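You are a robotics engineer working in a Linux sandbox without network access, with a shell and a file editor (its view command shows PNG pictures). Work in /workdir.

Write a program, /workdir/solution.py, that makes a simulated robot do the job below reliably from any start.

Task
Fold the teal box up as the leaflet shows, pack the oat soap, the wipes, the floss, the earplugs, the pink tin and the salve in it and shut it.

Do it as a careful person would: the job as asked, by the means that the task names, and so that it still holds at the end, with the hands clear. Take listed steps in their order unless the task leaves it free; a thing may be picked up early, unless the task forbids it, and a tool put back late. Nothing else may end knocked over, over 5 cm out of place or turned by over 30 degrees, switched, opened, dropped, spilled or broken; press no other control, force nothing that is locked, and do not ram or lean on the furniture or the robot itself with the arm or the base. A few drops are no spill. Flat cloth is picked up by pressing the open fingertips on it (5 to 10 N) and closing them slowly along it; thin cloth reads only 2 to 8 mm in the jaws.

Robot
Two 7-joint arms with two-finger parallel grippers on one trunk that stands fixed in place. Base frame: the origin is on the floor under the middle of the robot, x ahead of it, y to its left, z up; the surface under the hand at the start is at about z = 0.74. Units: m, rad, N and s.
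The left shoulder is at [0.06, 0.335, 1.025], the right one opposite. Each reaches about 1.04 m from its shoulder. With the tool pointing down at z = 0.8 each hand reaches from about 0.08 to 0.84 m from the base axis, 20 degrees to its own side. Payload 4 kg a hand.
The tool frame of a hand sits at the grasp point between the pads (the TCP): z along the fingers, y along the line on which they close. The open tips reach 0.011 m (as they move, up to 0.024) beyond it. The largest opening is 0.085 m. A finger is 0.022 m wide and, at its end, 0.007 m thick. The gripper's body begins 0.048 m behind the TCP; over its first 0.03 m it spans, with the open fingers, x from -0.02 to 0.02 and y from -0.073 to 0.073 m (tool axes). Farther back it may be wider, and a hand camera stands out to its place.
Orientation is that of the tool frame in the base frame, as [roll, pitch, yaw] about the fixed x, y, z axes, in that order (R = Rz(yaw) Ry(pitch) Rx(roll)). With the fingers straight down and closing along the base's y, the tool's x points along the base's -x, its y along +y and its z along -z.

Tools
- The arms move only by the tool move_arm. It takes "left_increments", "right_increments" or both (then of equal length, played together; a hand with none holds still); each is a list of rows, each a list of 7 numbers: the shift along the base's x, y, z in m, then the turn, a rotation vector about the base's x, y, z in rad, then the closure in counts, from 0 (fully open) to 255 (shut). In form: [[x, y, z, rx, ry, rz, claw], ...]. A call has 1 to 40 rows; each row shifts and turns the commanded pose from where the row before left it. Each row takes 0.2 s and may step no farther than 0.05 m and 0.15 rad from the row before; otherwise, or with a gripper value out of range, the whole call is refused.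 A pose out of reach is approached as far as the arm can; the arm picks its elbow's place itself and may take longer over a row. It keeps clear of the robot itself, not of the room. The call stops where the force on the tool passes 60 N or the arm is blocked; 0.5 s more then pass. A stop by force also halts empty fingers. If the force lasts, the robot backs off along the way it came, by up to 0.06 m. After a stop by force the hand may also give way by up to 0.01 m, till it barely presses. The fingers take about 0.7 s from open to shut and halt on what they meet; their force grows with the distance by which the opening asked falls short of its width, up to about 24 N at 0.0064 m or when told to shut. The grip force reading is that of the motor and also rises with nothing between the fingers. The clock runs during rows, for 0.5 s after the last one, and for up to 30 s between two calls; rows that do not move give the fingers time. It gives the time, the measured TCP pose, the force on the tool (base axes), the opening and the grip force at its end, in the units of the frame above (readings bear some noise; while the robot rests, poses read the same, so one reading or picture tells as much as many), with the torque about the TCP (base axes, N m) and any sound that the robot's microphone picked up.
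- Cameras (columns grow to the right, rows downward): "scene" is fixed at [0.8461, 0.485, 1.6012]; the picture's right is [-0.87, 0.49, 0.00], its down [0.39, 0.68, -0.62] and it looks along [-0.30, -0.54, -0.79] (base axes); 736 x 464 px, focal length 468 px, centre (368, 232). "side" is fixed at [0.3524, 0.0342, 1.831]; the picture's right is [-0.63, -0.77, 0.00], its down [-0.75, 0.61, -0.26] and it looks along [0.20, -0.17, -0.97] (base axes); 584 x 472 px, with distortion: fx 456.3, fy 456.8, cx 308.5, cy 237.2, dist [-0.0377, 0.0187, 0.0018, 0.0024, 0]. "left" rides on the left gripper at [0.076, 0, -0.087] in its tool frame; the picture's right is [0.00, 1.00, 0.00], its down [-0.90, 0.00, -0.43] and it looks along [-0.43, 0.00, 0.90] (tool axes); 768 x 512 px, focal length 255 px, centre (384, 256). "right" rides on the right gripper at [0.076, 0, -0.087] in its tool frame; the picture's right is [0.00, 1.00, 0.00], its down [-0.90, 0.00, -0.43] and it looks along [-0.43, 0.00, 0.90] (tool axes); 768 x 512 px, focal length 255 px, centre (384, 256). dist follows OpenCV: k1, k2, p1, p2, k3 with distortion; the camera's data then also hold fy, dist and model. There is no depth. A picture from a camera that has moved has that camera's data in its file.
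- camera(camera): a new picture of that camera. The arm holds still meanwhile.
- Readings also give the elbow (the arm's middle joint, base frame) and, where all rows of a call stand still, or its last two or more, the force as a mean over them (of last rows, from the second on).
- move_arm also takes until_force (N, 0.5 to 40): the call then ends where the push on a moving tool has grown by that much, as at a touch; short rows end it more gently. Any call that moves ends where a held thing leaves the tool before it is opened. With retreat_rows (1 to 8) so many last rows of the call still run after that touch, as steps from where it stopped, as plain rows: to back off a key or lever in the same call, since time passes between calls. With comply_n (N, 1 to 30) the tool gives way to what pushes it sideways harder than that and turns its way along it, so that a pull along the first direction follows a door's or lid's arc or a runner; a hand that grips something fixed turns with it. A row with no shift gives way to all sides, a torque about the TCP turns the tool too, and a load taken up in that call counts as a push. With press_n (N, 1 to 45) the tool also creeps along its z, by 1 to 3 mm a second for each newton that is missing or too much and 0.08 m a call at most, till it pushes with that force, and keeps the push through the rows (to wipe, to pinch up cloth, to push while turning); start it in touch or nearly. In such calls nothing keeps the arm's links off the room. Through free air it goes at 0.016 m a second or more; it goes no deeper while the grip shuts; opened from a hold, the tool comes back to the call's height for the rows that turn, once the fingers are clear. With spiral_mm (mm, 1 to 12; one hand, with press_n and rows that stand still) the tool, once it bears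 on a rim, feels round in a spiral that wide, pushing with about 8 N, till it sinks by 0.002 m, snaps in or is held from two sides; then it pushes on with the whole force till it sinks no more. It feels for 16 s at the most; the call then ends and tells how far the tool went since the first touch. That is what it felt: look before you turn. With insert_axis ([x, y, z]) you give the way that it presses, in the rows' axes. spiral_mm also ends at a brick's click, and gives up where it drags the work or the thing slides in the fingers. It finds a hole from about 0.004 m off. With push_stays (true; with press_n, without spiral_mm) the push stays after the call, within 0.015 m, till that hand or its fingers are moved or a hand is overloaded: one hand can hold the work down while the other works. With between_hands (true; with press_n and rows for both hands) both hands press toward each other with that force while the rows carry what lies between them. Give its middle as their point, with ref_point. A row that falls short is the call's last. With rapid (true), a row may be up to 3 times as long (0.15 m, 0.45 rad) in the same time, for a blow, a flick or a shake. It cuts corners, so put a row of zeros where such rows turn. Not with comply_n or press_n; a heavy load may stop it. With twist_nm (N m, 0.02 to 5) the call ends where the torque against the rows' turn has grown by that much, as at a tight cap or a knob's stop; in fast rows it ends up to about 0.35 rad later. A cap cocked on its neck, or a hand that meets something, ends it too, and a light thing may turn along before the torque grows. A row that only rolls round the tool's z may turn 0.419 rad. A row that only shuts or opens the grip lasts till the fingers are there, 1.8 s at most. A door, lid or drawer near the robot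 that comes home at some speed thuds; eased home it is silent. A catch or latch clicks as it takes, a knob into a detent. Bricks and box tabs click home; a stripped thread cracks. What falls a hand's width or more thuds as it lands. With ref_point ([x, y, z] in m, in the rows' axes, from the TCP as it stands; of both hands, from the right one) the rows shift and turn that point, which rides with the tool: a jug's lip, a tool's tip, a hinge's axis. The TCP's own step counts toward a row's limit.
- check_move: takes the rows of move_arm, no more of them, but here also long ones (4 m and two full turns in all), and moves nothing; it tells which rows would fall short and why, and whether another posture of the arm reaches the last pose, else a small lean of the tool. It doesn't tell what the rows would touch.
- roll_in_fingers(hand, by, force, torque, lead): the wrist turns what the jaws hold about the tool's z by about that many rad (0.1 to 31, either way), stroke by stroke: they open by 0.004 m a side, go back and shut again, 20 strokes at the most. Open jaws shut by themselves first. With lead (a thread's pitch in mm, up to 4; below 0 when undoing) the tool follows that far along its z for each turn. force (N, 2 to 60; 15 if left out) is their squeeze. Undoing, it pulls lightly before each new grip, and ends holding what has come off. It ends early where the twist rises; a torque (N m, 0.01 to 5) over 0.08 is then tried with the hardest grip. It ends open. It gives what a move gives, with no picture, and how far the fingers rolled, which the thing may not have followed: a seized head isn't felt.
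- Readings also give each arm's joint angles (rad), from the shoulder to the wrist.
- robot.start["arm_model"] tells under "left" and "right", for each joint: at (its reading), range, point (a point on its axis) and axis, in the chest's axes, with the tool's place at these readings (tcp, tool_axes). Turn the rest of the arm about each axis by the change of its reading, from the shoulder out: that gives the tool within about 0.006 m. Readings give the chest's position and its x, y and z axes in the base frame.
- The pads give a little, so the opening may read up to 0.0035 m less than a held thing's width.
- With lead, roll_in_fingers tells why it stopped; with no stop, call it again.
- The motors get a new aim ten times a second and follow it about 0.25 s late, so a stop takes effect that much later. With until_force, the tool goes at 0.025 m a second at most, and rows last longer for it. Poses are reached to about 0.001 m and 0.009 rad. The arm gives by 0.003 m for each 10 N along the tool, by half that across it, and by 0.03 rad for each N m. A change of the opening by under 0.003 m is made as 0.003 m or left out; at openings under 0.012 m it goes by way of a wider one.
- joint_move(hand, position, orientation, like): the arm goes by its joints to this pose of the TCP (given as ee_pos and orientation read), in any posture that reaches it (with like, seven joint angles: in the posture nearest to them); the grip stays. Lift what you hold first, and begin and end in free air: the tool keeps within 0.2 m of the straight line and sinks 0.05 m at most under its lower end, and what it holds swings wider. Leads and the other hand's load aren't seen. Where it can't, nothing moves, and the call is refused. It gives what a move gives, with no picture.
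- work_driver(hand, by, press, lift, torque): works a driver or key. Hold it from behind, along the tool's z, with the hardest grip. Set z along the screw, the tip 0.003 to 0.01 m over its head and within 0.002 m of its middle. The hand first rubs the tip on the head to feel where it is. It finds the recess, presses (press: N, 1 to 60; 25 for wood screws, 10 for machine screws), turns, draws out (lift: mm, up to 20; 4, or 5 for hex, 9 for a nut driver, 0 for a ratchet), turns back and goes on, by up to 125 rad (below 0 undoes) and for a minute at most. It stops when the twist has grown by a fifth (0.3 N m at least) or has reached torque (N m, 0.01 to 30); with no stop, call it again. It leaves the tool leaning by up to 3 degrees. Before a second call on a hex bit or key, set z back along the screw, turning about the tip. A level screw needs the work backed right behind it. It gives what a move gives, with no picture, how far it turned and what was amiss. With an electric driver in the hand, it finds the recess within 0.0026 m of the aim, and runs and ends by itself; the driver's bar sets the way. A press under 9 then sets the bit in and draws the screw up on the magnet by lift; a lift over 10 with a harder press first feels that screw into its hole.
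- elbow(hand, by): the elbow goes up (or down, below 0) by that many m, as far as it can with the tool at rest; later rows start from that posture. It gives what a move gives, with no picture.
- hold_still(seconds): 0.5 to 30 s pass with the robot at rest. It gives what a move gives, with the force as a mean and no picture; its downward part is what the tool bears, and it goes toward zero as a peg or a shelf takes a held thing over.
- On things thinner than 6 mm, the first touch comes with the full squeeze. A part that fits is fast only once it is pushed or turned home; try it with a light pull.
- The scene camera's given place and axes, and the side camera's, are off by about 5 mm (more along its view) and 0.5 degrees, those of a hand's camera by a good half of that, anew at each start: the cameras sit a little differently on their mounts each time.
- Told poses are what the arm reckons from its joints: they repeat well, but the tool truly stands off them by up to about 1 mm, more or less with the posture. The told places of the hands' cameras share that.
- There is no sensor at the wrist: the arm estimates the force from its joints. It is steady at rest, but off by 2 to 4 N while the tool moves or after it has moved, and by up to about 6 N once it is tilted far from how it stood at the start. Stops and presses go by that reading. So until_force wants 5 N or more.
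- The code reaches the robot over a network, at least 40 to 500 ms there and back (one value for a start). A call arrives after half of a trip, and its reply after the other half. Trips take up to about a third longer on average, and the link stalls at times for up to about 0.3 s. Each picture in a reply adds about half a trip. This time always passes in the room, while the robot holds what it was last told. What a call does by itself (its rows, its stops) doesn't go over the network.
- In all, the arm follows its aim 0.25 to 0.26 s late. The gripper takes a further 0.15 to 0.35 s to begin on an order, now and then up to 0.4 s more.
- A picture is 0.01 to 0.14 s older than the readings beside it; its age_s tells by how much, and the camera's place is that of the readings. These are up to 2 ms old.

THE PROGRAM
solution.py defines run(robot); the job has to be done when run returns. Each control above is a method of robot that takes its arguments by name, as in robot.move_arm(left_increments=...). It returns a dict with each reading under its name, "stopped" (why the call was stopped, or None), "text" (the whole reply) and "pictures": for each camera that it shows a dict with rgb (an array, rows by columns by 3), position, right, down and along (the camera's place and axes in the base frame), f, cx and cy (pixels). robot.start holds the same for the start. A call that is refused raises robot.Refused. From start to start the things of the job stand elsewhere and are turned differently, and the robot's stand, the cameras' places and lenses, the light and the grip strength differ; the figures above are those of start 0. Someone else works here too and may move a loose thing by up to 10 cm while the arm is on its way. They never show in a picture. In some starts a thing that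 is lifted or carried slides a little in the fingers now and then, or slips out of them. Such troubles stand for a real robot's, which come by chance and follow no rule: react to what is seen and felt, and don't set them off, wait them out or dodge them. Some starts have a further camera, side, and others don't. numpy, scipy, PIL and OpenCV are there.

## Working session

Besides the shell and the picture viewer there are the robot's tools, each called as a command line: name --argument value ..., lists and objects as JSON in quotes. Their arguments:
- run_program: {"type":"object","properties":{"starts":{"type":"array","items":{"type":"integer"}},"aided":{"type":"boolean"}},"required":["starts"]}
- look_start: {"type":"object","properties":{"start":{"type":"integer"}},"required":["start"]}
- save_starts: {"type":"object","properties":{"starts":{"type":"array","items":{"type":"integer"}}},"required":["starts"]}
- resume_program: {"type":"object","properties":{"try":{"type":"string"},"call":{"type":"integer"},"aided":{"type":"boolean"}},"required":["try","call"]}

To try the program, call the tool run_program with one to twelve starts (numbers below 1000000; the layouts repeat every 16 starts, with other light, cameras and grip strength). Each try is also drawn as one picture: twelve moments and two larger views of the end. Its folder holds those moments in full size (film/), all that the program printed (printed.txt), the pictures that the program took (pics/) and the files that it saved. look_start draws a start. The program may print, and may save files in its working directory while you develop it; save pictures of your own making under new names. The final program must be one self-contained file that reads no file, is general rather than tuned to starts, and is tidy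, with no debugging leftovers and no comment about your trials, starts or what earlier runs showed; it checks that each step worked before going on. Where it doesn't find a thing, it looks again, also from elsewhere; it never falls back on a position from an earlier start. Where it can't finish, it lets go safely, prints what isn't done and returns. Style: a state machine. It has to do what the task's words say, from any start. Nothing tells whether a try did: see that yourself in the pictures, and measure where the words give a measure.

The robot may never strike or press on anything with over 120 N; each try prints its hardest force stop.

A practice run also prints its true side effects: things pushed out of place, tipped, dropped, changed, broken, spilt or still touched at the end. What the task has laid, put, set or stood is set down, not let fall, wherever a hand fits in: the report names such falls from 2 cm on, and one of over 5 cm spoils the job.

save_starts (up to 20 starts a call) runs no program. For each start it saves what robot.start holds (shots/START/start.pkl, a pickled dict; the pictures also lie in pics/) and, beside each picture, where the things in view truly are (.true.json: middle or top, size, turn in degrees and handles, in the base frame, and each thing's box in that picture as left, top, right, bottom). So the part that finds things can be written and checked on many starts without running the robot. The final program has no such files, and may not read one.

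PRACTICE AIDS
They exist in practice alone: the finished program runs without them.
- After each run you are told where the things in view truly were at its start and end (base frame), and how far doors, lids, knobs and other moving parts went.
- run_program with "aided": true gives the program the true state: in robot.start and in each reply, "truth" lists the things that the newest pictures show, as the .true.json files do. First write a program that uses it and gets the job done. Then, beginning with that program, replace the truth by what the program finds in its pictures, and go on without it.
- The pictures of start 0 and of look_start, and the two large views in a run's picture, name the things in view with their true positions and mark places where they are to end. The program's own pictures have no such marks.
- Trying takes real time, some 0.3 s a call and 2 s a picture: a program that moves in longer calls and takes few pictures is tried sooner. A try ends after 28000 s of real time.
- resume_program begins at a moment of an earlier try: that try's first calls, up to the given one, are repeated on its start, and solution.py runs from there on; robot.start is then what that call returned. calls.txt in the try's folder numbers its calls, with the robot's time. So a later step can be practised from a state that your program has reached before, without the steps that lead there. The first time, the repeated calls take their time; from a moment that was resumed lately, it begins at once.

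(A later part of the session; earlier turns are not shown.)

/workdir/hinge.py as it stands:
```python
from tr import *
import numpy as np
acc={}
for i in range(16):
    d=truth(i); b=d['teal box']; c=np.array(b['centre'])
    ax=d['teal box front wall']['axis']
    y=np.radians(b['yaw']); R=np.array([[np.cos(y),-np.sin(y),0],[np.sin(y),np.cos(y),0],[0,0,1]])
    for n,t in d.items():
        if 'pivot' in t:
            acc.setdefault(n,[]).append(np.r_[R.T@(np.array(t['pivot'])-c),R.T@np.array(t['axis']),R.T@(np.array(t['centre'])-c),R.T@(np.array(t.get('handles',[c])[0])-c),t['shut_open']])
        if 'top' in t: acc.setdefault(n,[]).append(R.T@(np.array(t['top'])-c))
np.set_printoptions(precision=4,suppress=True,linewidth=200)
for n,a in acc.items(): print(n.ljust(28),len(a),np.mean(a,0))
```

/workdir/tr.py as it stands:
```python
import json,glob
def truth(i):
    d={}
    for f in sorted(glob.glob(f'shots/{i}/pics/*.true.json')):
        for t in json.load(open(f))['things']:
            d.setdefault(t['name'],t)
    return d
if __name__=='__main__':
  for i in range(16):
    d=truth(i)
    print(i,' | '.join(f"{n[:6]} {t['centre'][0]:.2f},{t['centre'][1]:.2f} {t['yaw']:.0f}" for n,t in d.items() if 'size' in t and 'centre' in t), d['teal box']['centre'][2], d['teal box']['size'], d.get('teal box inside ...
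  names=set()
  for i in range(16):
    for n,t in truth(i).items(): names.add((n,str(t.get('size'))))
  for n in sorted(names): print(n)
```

run_program --starts '[0]' --aided true

```text
start 0: the program ran to its end; ended at 17 s after 13 calls; force stops 0; side effects: none; picture: runs/002_start0/film.png
truly, at the start (base frame, m): teal box middle [0.527, 0.05, 0.741], turned 168.0 degrees; oat soap middle [0.656, 0.291, 0.75], turned 105.0 degrees; teal box inside top [0.527, 0.048, 0.743], turned 168.0 degrees; wipes middle [0.77, 0.168, 0.749], turned 94.0 degrees; floss middle [0.525, 0.338, 0.748], turned -18.0 degrees; earplugs middle [0.725, -0.45, 0.75], turned -140.0 degrees; pink tin middle [0.694, -0.181, 0.749], turned 90.0 degrees; salve middle [0.453, -0.306, 0.749], turned -8.0 degrees; teal box wall top middle [0.555, 0.18, 0.741], turned to -0.0 degrees (shut 90.0, open 0.0); teal box front wall middle [0.549, 0.151, 0.741], turned to -0.0 degrees (shut 90.0, open 0.0); teal box inner wall middle [0.561, 0.209, 0.741], turned to -0.0 degrees (shut 90.0, open 0.0); teal box right front ear middle [0.433, 0.175, 0.741], turned to -0.0 degrees (shut 90.0, open 0.0); teal box lid flap middle [0.465, -0.238, 0.741], turned to 0.0 degrees (shut 90.0, open 0.0); teal box right side middle [0.411, 0.075, 0.741], turned to 0.0 degrees (shut 90.0, open 0.0); teal box lid middle [0.484, -0.147, 0.741], turned to -0.0 degrees (shut 90.0, open 0.0); teal box left front ear middle [0.664, 0.125, 0.741], turned to -0.0 degrees (shut 90.0, open 0.0)
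truly, at the end (base frame, m): teal box middle [0.527, 0.05, 0.741], turned 168.0 degrees; oat soap middle [0.656, 0.291, 0.75], turned 105.0 degrees; teal box inside top [0.527, 0.048, 0.743], turned 168.0 degrees; wipes middle [0.77, 0.168, 0.749], turned 94.0 degrees; floss middle [0.525, 0.338, 0.748], turned -18.0 degrees; earplugs middle [0.725, -0.45, 0.75], turned -140.0 degrees; pink tin middle [0.694, -0.181, 0.749], turned 90.0 degrees; salve middle [0.453, -0.306, 0.749], turned -8.0 degrees; teal box lid middle [0.484, -0.147, 0.741], turned to -0.0 degrees (shut 90.0, open 0.0); teal box right lid wing middle [0.379, -0.127, 0.741], turned to 0.0 degrees (shut 90.0, open 0.0); teal box back wall middle [0.505, -0.051, 0.741], turned to -0.0 degrees (shut 90.0, open 0.0); teal box lid flap middle [0.465, -0.238, 0.741], turned to 0.0 degrees (shut 90.0, open 0.0); teal box right back ear middle [0.39, -0.025, 0.741], turned to 0.0 degrees (shut 90.0, open 0.0); teal box left lid wing middle [0.589, -0.173, 0.741], turned to 0.0 degrees (shut 90.0, open 0.0); teal box left back ear middle [0.621, -0.075, 0.741], turned to 0.0 degrees (shut 90.0, open 0.0); teal box right side middle [0.411, 0.075, 0.741], turned to 0.0 degrees (shut 90.0, open 0.0)
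truly, parts that move: teal box wall top turns from 90 (shut) to 0 (open) degrees: -0 at the start, -0 to -0 on the way, -0 at the end; teal box front wall turns from 90 (shut) to 0 (open) degrees: -0 at the start, -0 to -0 on the way, -0 at the end; teal box inner wall turns from 90 (shut) to 0 (open) degrees: -0 at the start, -0 to -0 on the way, -0 at the end; teal box right front ear turns from 90 (shut) to 0 (open) degrees: -0 at the start, -0 to -0 on the way, -0 at the end; teal box lid flap turns from 90 (shut) to 0 (open) degrees: 0 at the start, 0 to 0 on the way, 0 at the end; teal box right side turns from 90 (shut) to 0 (open) degrees: 0 at the start, 0 to 0 on the way, 0 at the end; teal box lid turns from 90 (shut) to 0 (open) degrees: -0 at the start, -0 to -0 on the way, -0 at the end; teal box left front ear turns from 90 (shut) to 0 (open) degrees: -0 at the start, -0 to -0 on the way, -0 at the end
, 'pictures'] []
clock: 14.7
left_ee_pos: [0.5, 0.3986, 1.0496]
left_orientation: [3.141, 0.0, -3.14]
left_wrist_force: [0.3, 0.2, 0.0]
left_wrist_torque: [0.05, 0.01, 0.0]
left_finger_gap: 0.0851
left_gripper_force: 0.1
left_joint angles: [-0.614, 0.415, -0.696, 1.424, 0.265, 1.398, 3.056]
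left_elbow: [0.1912, 0.431, 1.412]
right_ee_pos: [0.4997, 0.1194, 0.8506]
right_orientation: [3.138, -0.443, -3.136]
right_wrist_force: [1.1, -0.2, 1.7]
right_wrist_torque: [0.21, 0.32, 0.04]
right_finger_gap: 0.0851
right_gripper_force: 0.1
right_joint angles: [0.66, 1.436, -1.131, 0.033, 0.819, 2.021, 2.367]
right_elbow: [0.394, -0.0819, 1.0873]
right joints allow a turn about the tool's z of: [5.236, -0.524]
chest position: [0.0, -0.0001, 1.0249]
chest axes: [[1.0, 0.0, 0.0], [0.0, 1.0, 0.0], [0.0, 0.0, 1.0]]
['stopped', 'text', 'clock', 'left_ee_pos', 'left_orientation', 'left_wrist_force', 'left_wrist_torque', 'left_finger_gap', 'left_gripper_force', 'left_joint angles', 'left_elbow', 'right_ee_pos', 'right_orientation', 'right_wrist_force', 'right_wrist_torque', 'right_finger_gap', 'right_gripper_force', 'right_joint angles', 'right_elbow', "right joints allow a turn about the tool's z of", 'chest position', 'chest axes', 'truth', 'pictures'] []
clock: 17.2
left_ee_pos: [0.5, 0.3987, 1.0496]
left_orientation: [3.141, 0.0, -3.14]
left_wrist_force: [0.3, 0.7, -0.8]
left_wrist_torque: [-0.01, -0.03, 0.0]
left_finger_gap: 0.0851
left_gripper_force: 0.1
left_joint angles: [-0.616, 0.415, -0.696, 1.424, 0.265, 1.398, 3.056]
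left_elbow: [0.1921, 0.4309, 1.411]
right_ee_pos: [0.4605, -0.1193, 0.8502]
right_orientation: [3.137, -0.438, 3.142]
right_wrist_force: [0.6, 0.3, 0.1]
right_wrist_torque: [0.05, 0.23, 0.15]
right_finger_gap: 0.0851
right_gripper_force: 0.1
right_joint angles: [-0.14, 1.199, -1.255, 1.307, 0.74, 1.6, 2.105]
right_elbow: [0.4451, -0.394, 1.1829]
right joints allow a turn about the tool's z of: [6.283, -1.222]
chest position: [0.0, -0.0001, 1.0249]
chest axes: [[1.0, 0.0, 0.0], [0.0, 1.0, 0.0], [0.0, 0.0, 1.0]]
['stopped', 'text', 'clock', 'left_ee_pos', 'left_orientation', 'left_wrist_force', 'left_wrist_torque', 'left_finger_gap', 'left_gripper_force', 'left_joint angles', 'left_elbow', 'right_ee_pos', 'right_orientation', 'right_wrist_force', 'right_wrist_torque', 'right_finger_gap', 'right_gripper_force', 'right_joint angles', 'right_elbow', "right joints allow a turn about the tool's z of", 'chest position', 'chest axes', 'truth', 'pictures'] []
```

```bash
cd /workdir; sed -i "/ax=d\['teal box front wall'\]/d" hinge.py; python3 hinge.py; ls -R runs/002_start0; head -c 600 runs/002_start0/printed.txt; cat runs/002_start0/calls.txt; grep -E "right_(joint|elbow|ee_pos)" runs/002_start0/printed.txt | grep -v stopped
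```

```text
teal box inside              16 [0.     0.0016 0.002 ]
teal box wall top            16 [ 0.0002 -0.1296  0.     -1.0002  0.0003  0.      0.0001 -0.1334  0.      0.      0.      0.     90.      0.    ]
teal box front wall          11 [-0.0001 -0.0768  0.     -0.9994  0.0008  0.      0.0001 -0.1033  0.      0.      0.      0.     90.      0.    ]
teal box inner wall          14 [ 0.0001 -0.1365  0.     -1.0005 -0.0002  0.      0.0003 -0.1626  0.      0.0005 -0.1808  0.     90.      0.    ]
teal box right front ear     10 [ 0.1188 -0.0734  0.     -1.0002  0.0009  0.      0.1181 -0.1028  0.      0.1137 -0.1255  0.     90.      0.    ]
teal box lid flap            15 [-0.0002  0.2725  0.      1.     -0.001   0.     -0.0002  0.2948  0.     -0.0002  0.3095  0.     90.      0.    ]
teal box right side          3 [ 0.0914  0.0001  0.     -0.0021 -1.0005  0.      0.1184 -0.      0.      0.      0.      0.     90.      0.    ]
teal box lid                 14 [-0.0002  0.1297  0.      1.0003 -0.      0.     -0.0002  0.2012  0.      0.      0.      0.     90.      0.    ]
teal box left front ear      4 [-0.1185 -0.0735  0.     -1.0014  0.0015  0.     -0.1176 -0.1028  0.     -0.1069 -0.1255  0.     90.      0.    ]
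teal box right lid wing      12 [ 0.0868  0.2015  0.     -0.0001 -1.0004  0.      0.107   0.2046  0.      0.1237  0.2172  0.     90.      0.    ]
teal box right back ear      10 [ 0.1187  0.0734  0.      0.9998 -0.0012  0.      0.1179  0.1028  0.      0.1134  0.1254  0.     90.      0.    ]
teal box left lid wing       8 [-0.0874  0.2012  0.     -0.0006  1.0004  0.     -0.1075  0.2044  0.     -0.1244  0.2168  0.     90.      0.    ]
teal box left back ear       2 [-0.1192  0.073   0.      0.9999  0.003   0.     -0.1185  0.1019  0.     -0.1081  0.125   0.     90.      0.    ]
teal box back wall           9 [-0.0003  0.0765  0.      1.0005  0.0009  0.     -0.      0.1031  0.      0.      0.      0.     90.      0.    ]
runs/002_start0:
calls.txt
film
film.png
pics
printed.txt
solution.py

runs/002_start0/film:
00_0s.png
01_0s.png
02_7s.png
03_7s.png
04_7s.png
05_7s.png
06_15s.png
07_15s.png
08_15s.png
09_15s.png
10_17s.png
11_17s.png

runs/002_start0/pics:
000_left.json
000_left.png
000_right.json
000_right.png
000_scene.json
000_scene.png
000_side.json
000_side.png
003_right.json
003_right.png
006_right.json
006_right.png
008_right.json
008_right.png
010_right.json
010_right.png
013_right.json
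013_right.png
015_right.json
015_right.png
['Refused', 'start']
[{'name': 'teal box', 'centre': [0.527, 0.05, 0.741], 'size': [0.183, 0.153, 0.003], 'yaw': 168.0, 'tilt': 0, 'foot_top_z': [0.74, 0.743]}, {'name': 'oat soap', 'centre': [0.656, 0.291, 0.75], 'size': [0.056, 0.036, 0.02], 'yaw': 105.0, 'tilt': 0, 'foot_top_z': [0.74, 0.76]}, {'name': 'teal box inside', 'top': [0.527, 0.048, 0.743], 'size': [0.156, 0.116], 'yaw': 168.0}, {'name': 'wipes', 'centre': [0.77, 0.168, 0.749], 'size': [0.052, 0.038, 0.018], 'yaw': 94.0, 'tilt': 0, 'foot_top_z': [0.74, 0.758]}, {'name': 'floss', 'centre': [0.525, 0.338, 0.748], 'size': [0.04, 0.031 2.4 s move_arm
2 4.7 s move_arm
3 4.8 s camera
4 6.6 s move_arm
5 6.7 s camera
6 8.1 s move_arm
7 8.2 s camera
8 11.0 s move_arm
9 11.1 s camera
10 14.7 s move_arm
11 14.8 s camera
12 17.2 s move_arm
13 17.3 s camera
right_ee_pos: [0.4855, -0.2444, 1.0346]
right_joint angles: [-0.55, 0.634, -1.312, 1.492, 0.613, 1.482, 2.377]
right_elbow: [0.263, -0.4661, 1.3681]
right_ee_pos: [0.7199, -0.0796, 0.9301]
right_joint angles: [0.077, 1.025, -0.974, 0.942, 1.016, 1.285, 2.283]
right_elbow: [0.4171, -0.3111, 1.2478]
right_ee_pos: [0.7606, -0.159, 0.9294]
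right_joint angles: [-0.11, 0.983, -0.974, 1.129, 1.119, 1.07, 2.272]
right_elbow: [0.4041, -0.3759, 1.262]
right_ee_pos: [0.7594, -0.0006, 0.93]
right_joint angles: [0.269, 1.098, -0.909, 0.768, 1.136, 1.232, 2.222]
right_elbow: [0.4211, -0.2388, 1.2209]
right_ee_pos: [0.5293, -0.0003, 0.9501]
right_joint angles: [0.33, 1.203, -1.11, 0.456, 0.684, 2.021, 2.304]
right_elbow: [0.4331, -0.2118, 1.1809]
right_ee_pos: [0.4997, 0.1194, 0.8506]
right_joint angles: [0.66, 1.436, -1.131, 0.033, 0.819, 2.021, 2.367]
right_elbow: [0.394, -0.0819, 1.0873]
right_ee_pos: [0.4605, -0.1193, 0.8502]
right_joint angles: [-0.14, 1.199, -1.255, 1.307, 0.74, 1.6, 2.105]
right_elbow: [0.4451, -0.394, 1.1829]
```

View /workdir/runs/002_start0/film.png

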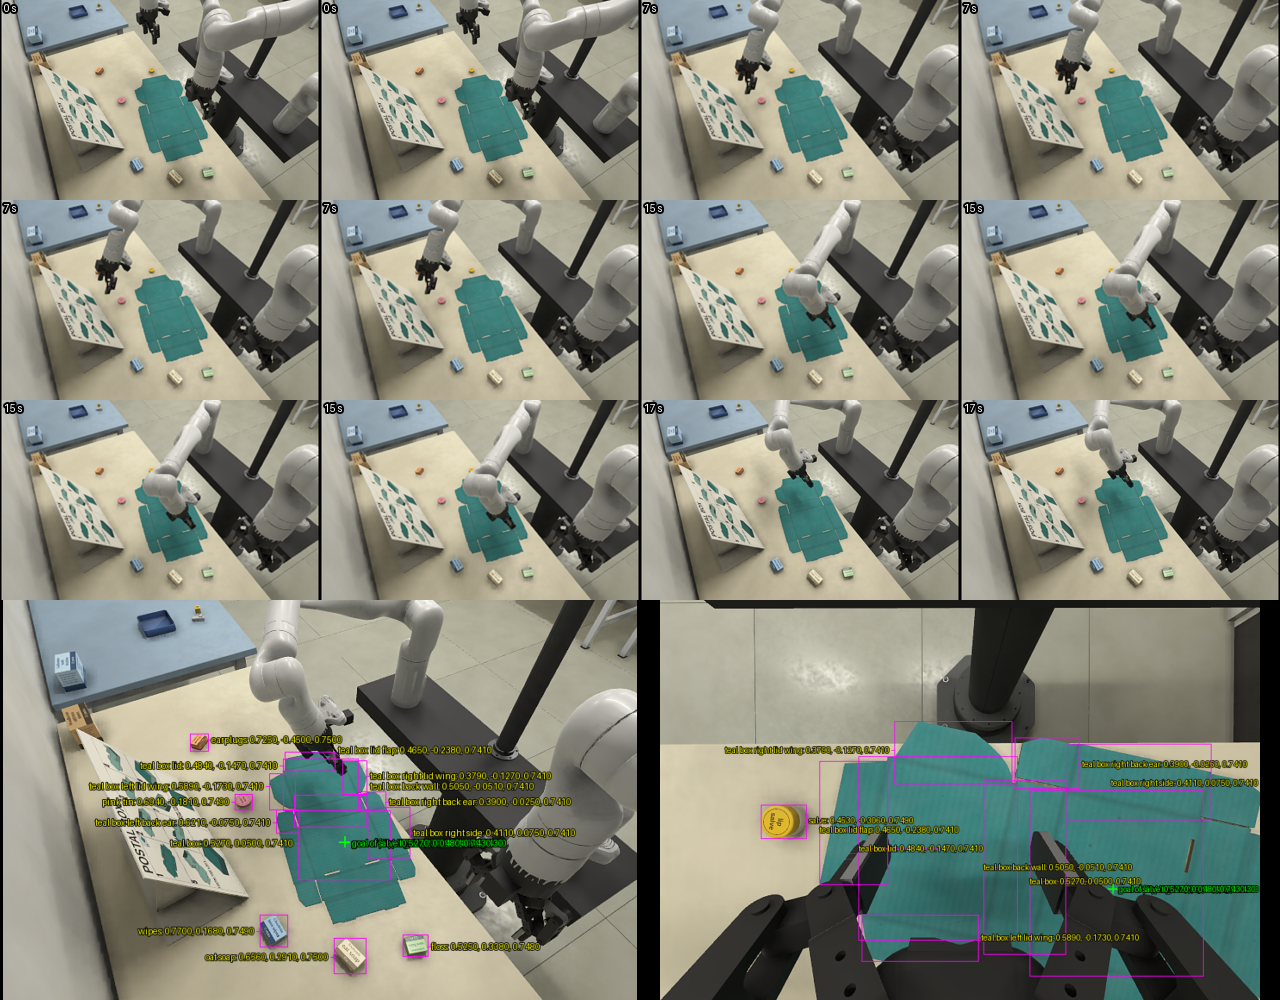

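```bash
cd /workdir; python3 -c "
import cv2,numpy as np
a=[cv2.imread(f'runs/002_start0/pics/{n:03d}_right.png') for n in (3,6,8,10,13,15)]
a=[np.rot90(x,2) for x in a]
cv2.imwrite('v/a.png',np.vstack([np.hstack(a[:2]),np.hstack(a[2:4]),np.hstack(a[4:])]))
"
```

```text
(no output)
```

View /workdir/v/a.png

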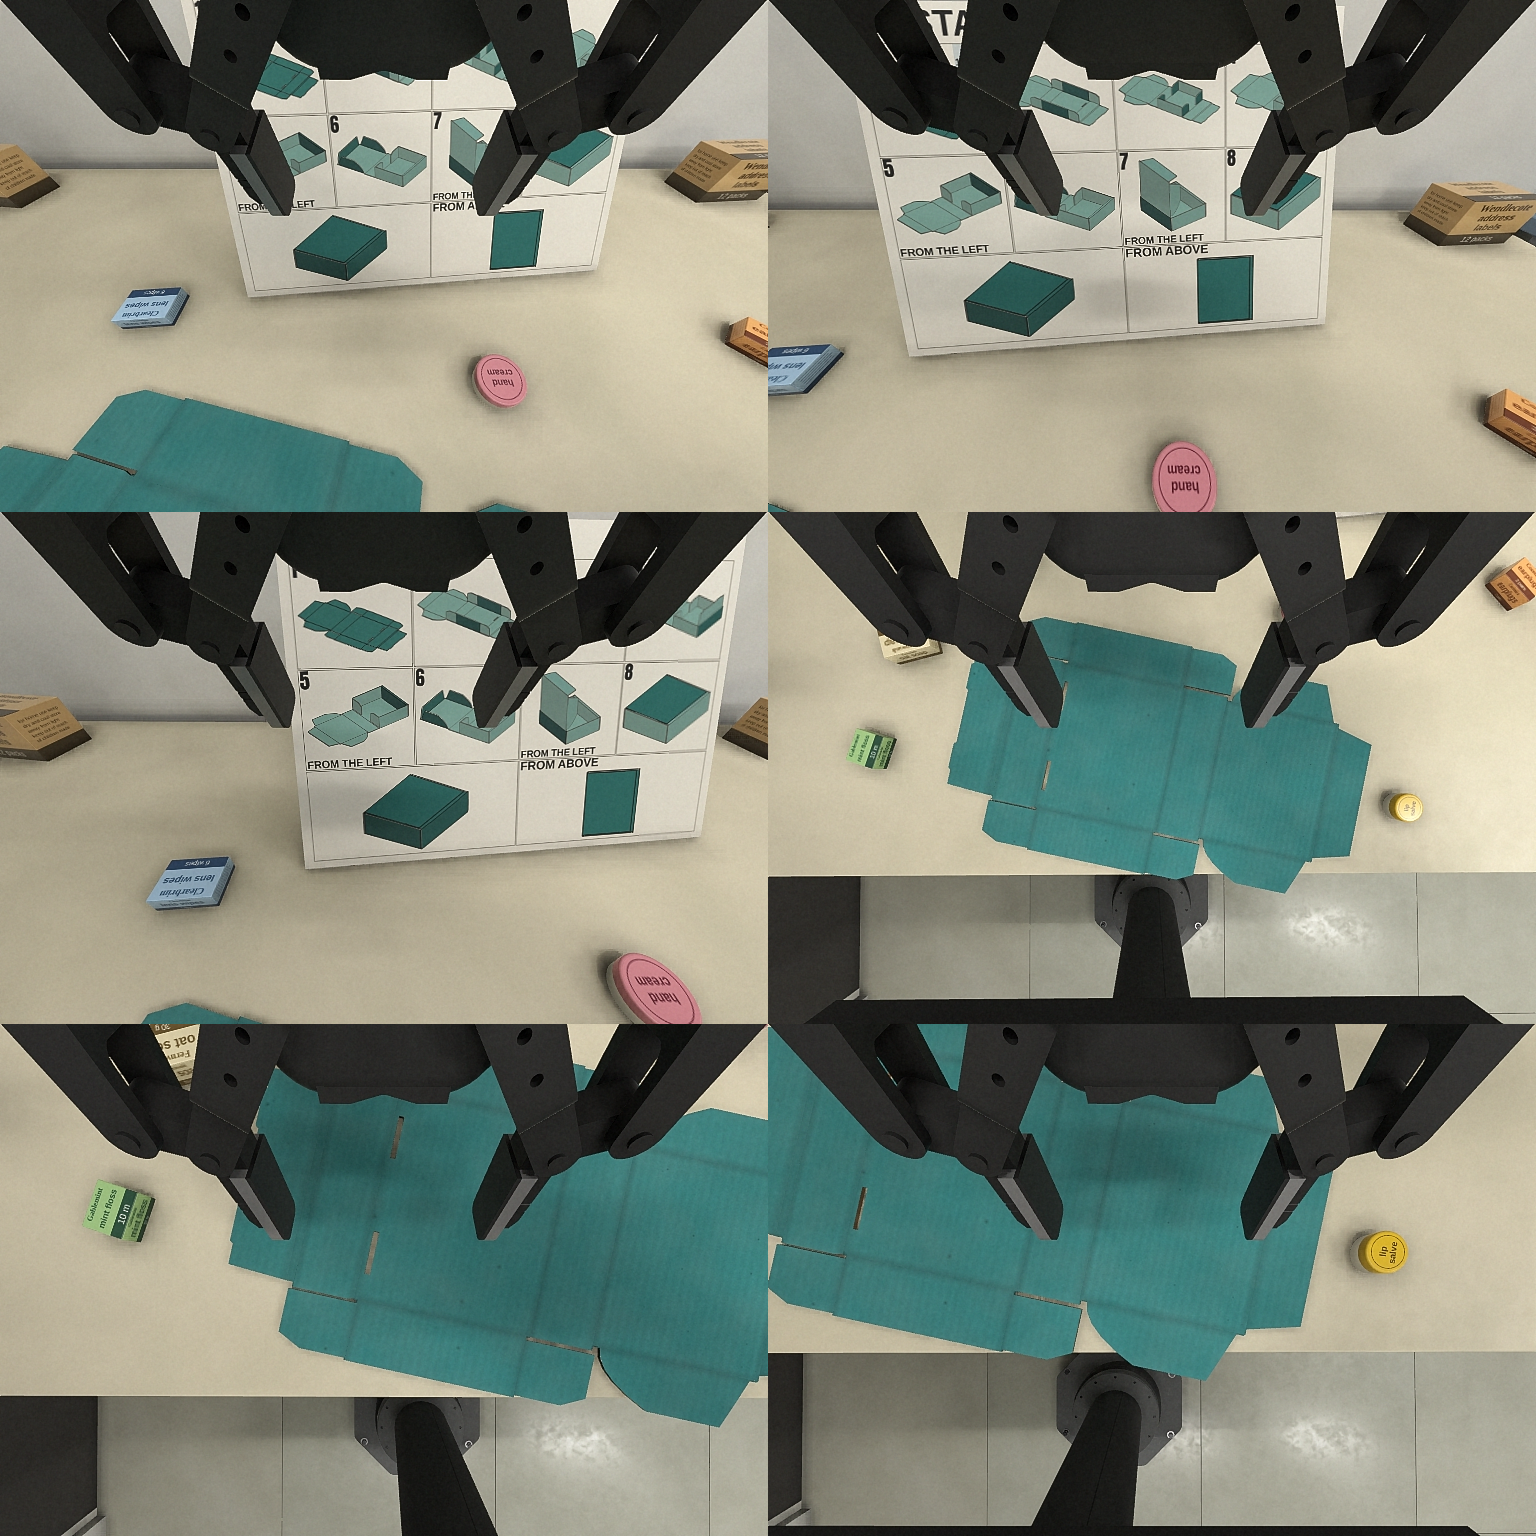

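```bash
cd /workdir; cat > vis.py <<'E'
import json,cv2,numpy as np
def load(path):
    c=json.load(open(path+'.json'))
    c={k:(np.array(v) if isinstance(v,list) else v) for k,v in c.items()}
    c['bgr']=cv2.imread(path+'.png'); c['rgb']=c['bgr'][...,::-1].copy()
    return c
def ray(c,u,v):
    d=c['along']+c['right']*(u-c['cx'])/c['f']+c['down']*(v-c['cy'])/c.get('fy',c['f'])
    return d/np.linalg.norm(d)
def onz(c,u,v,z):
    d=ray(c,u,v); return c['position']+d*(z-c['position'][2])/d[2]
def tri(*obs):
    A=np.zeros((3,3));b=np.zeros(3)
    for c,u,v in obs:
        d=ray(c,u,v);M=np.eye(3)-np.outer(d,d);A+=M;b+=M@c['position']
    return np.linalg.solve(A,b)
def proj(c,P):
    q=np.asarray(P)-c['position']; z=q@c['along']
    x=(q@c['right'])/z; y=(q@c['down'])/z
    if 'dist' in c:
        k1,k2,p1,p2,k3=c['dist']; r=x*x+y*y; s=1+k1*r+k2*r*r+k3*r**3
        x,y=x*s+2*p1*x*y+p2*(r+2*x*x), y*s+p1*(r+2*y*y)+2*p2*x*y
    return np.stack([c['cx']+c['f']*x,c['cy']+c.get('fy',c['f'])*y],-1)
def rect(c,o,ex,ey,xr,yr,res):
    X,Y=np.meshgrid(np.arange(*xr,res),np.arange(*yr,res))
    P=np.asarray(o)+X[...,None]*np.asarray(ex)+Y[...,None]*np.asarray(ey)
    uv=proj(c,P).astype(np.float32)
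    return cv2.remap(c['bgr'],uv[...,0],uv[...,1],cv2.INTER_CUBIC)
E
python3 -c "
from vis import *
s=load('start0/pics/000_scene');d=load('start0/pics/000_side')
print(tri((s,284,344),(d,186,231)),tri((s,162,321),(d,107,152)),tri((s,86,150),(d,258,21)),onz(d,307,137,.74))
"
```

```text
[0.78971945 0.06846347 0.74550193] [0.93348406 0.08348871 0.99897783] [ 0.96976544 -0.32913451  1.01365716] [ 0.79427797 -0.32194768  0.74      ]
```

```bash
cd /workdir; cat > solution.py <<'E'
import numpy as np, cv2
from scipy.spatial.transform import Rotation as Ro
def run(robot):
    r=robot.start
    def go(hand,p,R,g=0):
        nonlocal r
        p0=np.array(r[hand+'_ee_pos']); R0=Ro.from_euler('xyz',r[hand+'_orientation'])
        d=np.array(p)-p0; w=(R*R0.inv()).as_rotvec()
        n=int(max(np.linalg.norm(d)/0.045,np.linalg.norm(w)/0.14))+1
        r=robot.move_arm(**{hand+'_increments':[list(d/n)+list(w/n)+[g]]*n})
        print(np.round(p,4),r[hand+'_ee_pos'],r[hand+'_orientation'],r['stopped'])
    down=Ro.from_euler('xyz',[np.pi,0,np.pi])
    go('left',[0.45,0.45,1.05],down)
    a=np.array([.79,.068,.745]);up=np.array([.144,.015,.254]);rt=np.array([.015,-.39,0])
    R=Ro.from_euler('y',-1.05)*down
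    for s,t in [(.25,.72),(.75,.72),(.75,.45),(.25,.45)]:
        tg=a+s*rt+t*up
        cam=tg-R.apply([0,0,.16])
        go('right',cam-R.apply([.076,0,-.087])+[0,0,0.0],R)
        robot.camera(camera='right')
    go('right',[0.5,-0.1,1.0],down)
    c=np.array([.527,.05,.74]);B=Ro.from_euler('z',168,degrees=True)
    R=Ro.from_euler('z',-12,degrees=True)*down
    for x,y in [(-.06,-.12),(.06,-.12),(.06,.06),(-.06,.06),(-.06,.24),(.06,.24)]:
        cam=c+B.apply([x,y,.17])
        go('right',cam-R.apply([.076,0,-.087]),R)
        robot.camera(camera='right')
    for i in range(6):
        r=robot.move_arm(right_increments=[[0]*7]); print(r['right_ee_pos'],r['right_orientation'],r['right_wrist_force'])
    go('right',[0.5,-0.1,0.9],down)
    for g in (50,100,150,200,220,240,255):
        r=robot.move_arm(right_increments=[[0]*6+[g]]); print(g,r['right_finger_gap'],r['right_gripper_force'])
E
```

```text
(no output)
```

run_program --starts '[0]' --aided true

```text
start 0: the program ran to its end; ended at 41 s after 36 calls; force stops 0; side effects: none; picture: runs/003_start0/film.png
truly, at the start (base frame, m): teal box middle [0.527, 0.05, 0.741], turned 168.0 degrees; oat soap middle [0.656, 0.291, 0.75], turned 105.0 degrees; teal box inside top [0.527, 0.048, 0.743], turned 168.0 degrees; wipes middle [0.77, 0.168, 0.749], turned 94.0 degrees; floss middle [0.525, 0.338, 0.748], turned -18.0 degrees; earplugs middle [0.725, -0.45, 0.75], turned -140.0 degrees; pink tin middle [0.694, -0.181, 0.749], turned 90.0 degrees; salve middle [0.453, -0.306, 0.749], turned -8.0 degrees; teal box wall top middle [0.555, 0.18, 0.741], turned to -0.0 degrees (shut 90.0, open 0.0); teal box front wall middle [0.549, 0.151, 0.741], turned to -0.0 degrees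 (shut 90.0, open 0.0); teal box inner wall middle [0.561, 0.209, 0.741], turned to -0.0 degrees (shut 90.0, open 0.0); teal box right front ear middle [0.433, 0.175, 0.741], turned to -0.0 degrees (shut 90.0, open 0.0); teal box lid flap middle [0.465, -0.238, 0.741], turned to 0.0 degrees (shut 90.0, open 0.0); teal box right side middle [0.411, 0.075, 0.741], turned to 0.0 degrees (shut 90.0, open 0.0); teal box lid middle [0.484, -0.147, 0.741], turned to -0.0 degrees (shut 90.0, open 0.0); teal box left front ear middle [0.664, 0.125, 0.741], turned to -0.0 degrees (shut 90.0, open 0.0)
truly, at the end (base frame, m): teal box middle [0.527, 0.05, 0.741], turned 168.0 degrees; oat soap middle [0.656, 0.291, 0.75], turned 105.0 degrees; teal box inside top [0.527, 0.048, 0.743], turned 168.0 degrees; wipes middle [0.77, 0.168, 0.749], turned 94.0 degrees; floss middle [0.525, 0.338, 0.748], turned -18.0 degrees; earplugs middle [0.725, -0.45, 0.75], turned -140.0 degrees; pink tin middle [0.694, -0.181, 0.749], turned 90.0 degrees; salve middle [0.453, -0.306, 0.749], turned -8.0 degrees; teal box lid middle [0.484, -0.147, 0.741], turned to -0.0 degrees (shut 90.0, open 0.0); teal box back wall middle [0.505, -0.051, 0.741], turned to -0.0 degrees (shut 90.0, open 0.0); teal box left lid wing middle [0.589, -0.173, 0.741], turned to 0.0 degrees (shut 90.0, open 0.0); teal box left back ear middle [0.621, -0.075, 0.741], turned to 0.0 degrees (shut 90.0, open 0.0); teal box right lid wing middle [0.379, -0.127, 0.741], turned to 0.0 degrees (shut 90.0, open 0.0); teal box right back ear middle [0.39, -0.025, 0.741], turned to 0.0 degrees (shut 90.0, open 0.0); teal box lid flap middle [0.465, -0.238, 0.741], turned to 0.0 degrees (shut 90.0, open 0.0); teal box left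 side middle [0.642, 0.025, 0.741], turned to -0.0 degrees (shut 90.0, open 0.0)
truly, parts that move: teal box wall top turns from 90 (shut) to 0 (open) degrees: -0 at the start, -0 to -0 on the way, -0 at the end; teal box front wall turns from 90 (shut) to 0 (open) degrees: -0 at the start, -0 to -0 on the way, -0 at the end; teal box inner wall turns from 90 (shut) to 0 (open) degrees: -0 at the start, -0 to -0 on the way, -0 at the end; teal box right front ear turns from 90 (shut) to 0 (open) degrees: -0 at the start, -0 to -0 on the way, -0 at the end; teal box lid flap turns from 90 (shut) to 0 (open) degrees: 0 at the start, 0 to 0 on the way, 0 at the end; teal box right side turns from 90 (shut) to 0 (open) degrees: 0 at the start, 0 to 0 on the way, 0 at the end; teal box lid turns from 90 (shut) to 0 (open) degrees: -0 at the start, -0 to -0 on the way, -0 at the end; teal box left front ear turns from 90 (shut) to 0 (open) degrees: -0 at the start, -0 to -0 on the way, -0 at the end
[0.45 0.45 1.05] [0.4505, 0.4489, 1.0498] [3.141, 0.0, -3.142] None
[ 0.8719 -0.0187  1.0301] [0.871, -0.0177, 1.031] [-3.138, 1.047, -3.135] None
[ 0.8794 -0.2137  1.0301] [0.8802, -0.2135, 1.0291] [3.136, 1.054, 3.133] None
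[ 0.8405 -0.2178  0.9615] [0.8404, -0.2173, 0.962] [3.136, 1.053, 3.142] None
[ 0.833  -0.0228  0.9615] [0.8332, -0.0251, 0.9619] [-3.138, 1.047, 3.138] None
[ 0.5 -0.1  1. ] [0.4996, -0.0995, 0.9994] [-3.141, -0.002, -3.136] None
[0.685  0.1391 0.823 ] [0.647, 0.0912, 0.8579] [3.135, 0.002, 2.972] None
[0.5676 0.1641 0.823 ] [0.5675, 0.1633, 0.8226] [-3.138, 0.0, 2.932] None
[ 0.5302 -0.012   0.823 ] [0.5299, -0.0097, 0.8228] [3.14, -0.002, 2.93] None
[ 0.6476 -0.037   0.823 ] [0.647, -0.0369, 0.8235] [-3.142, -0.007, 2.934] None
[ 0.6101 -0.213   0.823 ] [0.6111, -0.2143, 0.8237] [-3.141, 0.007, 2.932] None
[ 0.4928 -0.1881  0.823 ] [0.493, -0.188, 0.8228] [3.141, 0.002, 2.93] None
[0.493, -0.188, 0.8227] [3.141, 0.002, 2.93] [-0.9, 0.4, 0.8]
[0.4931, -0.188, 0.8228] [3.141, 0.002, 2.93] [-1.0, 0.5, 0.9]
[0.4931, -0.188, 0.8228] [3.141, 0.002, 2.93] [-1.0, 0.5, 0.9]
[0.4931, -0.188, 0.8228] [3.141, 0.002, 2.93] [-1.1, 0.3, 0.8]
[0.4931, -0.188, 0.8228] [3.141, 0.002, 2.93] [-1.0, 0.4, 1.0]
[0.4931, -0.188, 0.8228] [3.141, 0.002, 2.93] [-0.9, 0.4, 1.1]
[ 0.5 -0.1  0.9] [0.4996, -0.1001, 0.9002] [-3.14, 0.0, -3.14] None
50 0.068 0.1
100 0.0521 0.1
150 0.0352 0.1
200 0.0181 0.1
220 0.012 0.1
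240 0.0044 0.1
255 0.0 18.5
```

```bash
cd /workdir; ls runs/003_start0/pics | grep png; python3 -c "
import cv2,numpy as np,glob
f=sorted(glob.glob('runs/003_start0/pics/*_right.png'))[1:]
a=[np.rot90(cv2.imread(x),2)[170:,130:640] for x in f[:4]]
a=[cv2.resize(x,None,fx=1.8,fy=1.8,interpolation=cv2.INTER_CUBIC) for x in a]
cv2.imwrite('v/a.png',np.vstack([np.hstack(a[:2]),np.hstack(a[2:4][::-1])]))
from vis import *
y=np.radians(168);ex=np.array([np.cos(y),np.sin(y),0]);ey=np.array([-np.sin(y),np.cos(y),0])
acc=None
for x in f[4:]:
    c=load(x[:-4]); c['bgr'][285:]=0
    im=rect(c,[.527,.05,.743],ey,ex,(-.21,.33),(-.16,.16),.0003)
    X,Y=np.meshgrid(np.arange(-.21,.33,.0003),np.arange(-.16,.16,.0003))
    d=np.linalg.norm(np.array([.527,.05,.743])+X[...,None]*ey+Y[...,None]*ex-c['position'],axis=-1)
    d[cv2.erode(im.sum(-1).astype(np.float32),np.ones((9,9)))==0]=9
    if acc is None: acc,D=im,d
    else: m=d<D; acc[m]=im[m]; D[m]=d[m]
cv2.imwrite('v/blank.png',acc)
"
```

```text
000_left.png
000_right.png
000_scene.png
000_side.png
004_right.png
006_right.png
008_right.png
011_right.png
015_right.png
017_right.png
019_right.png
022_right.png
024_right.png
026_right.png
```

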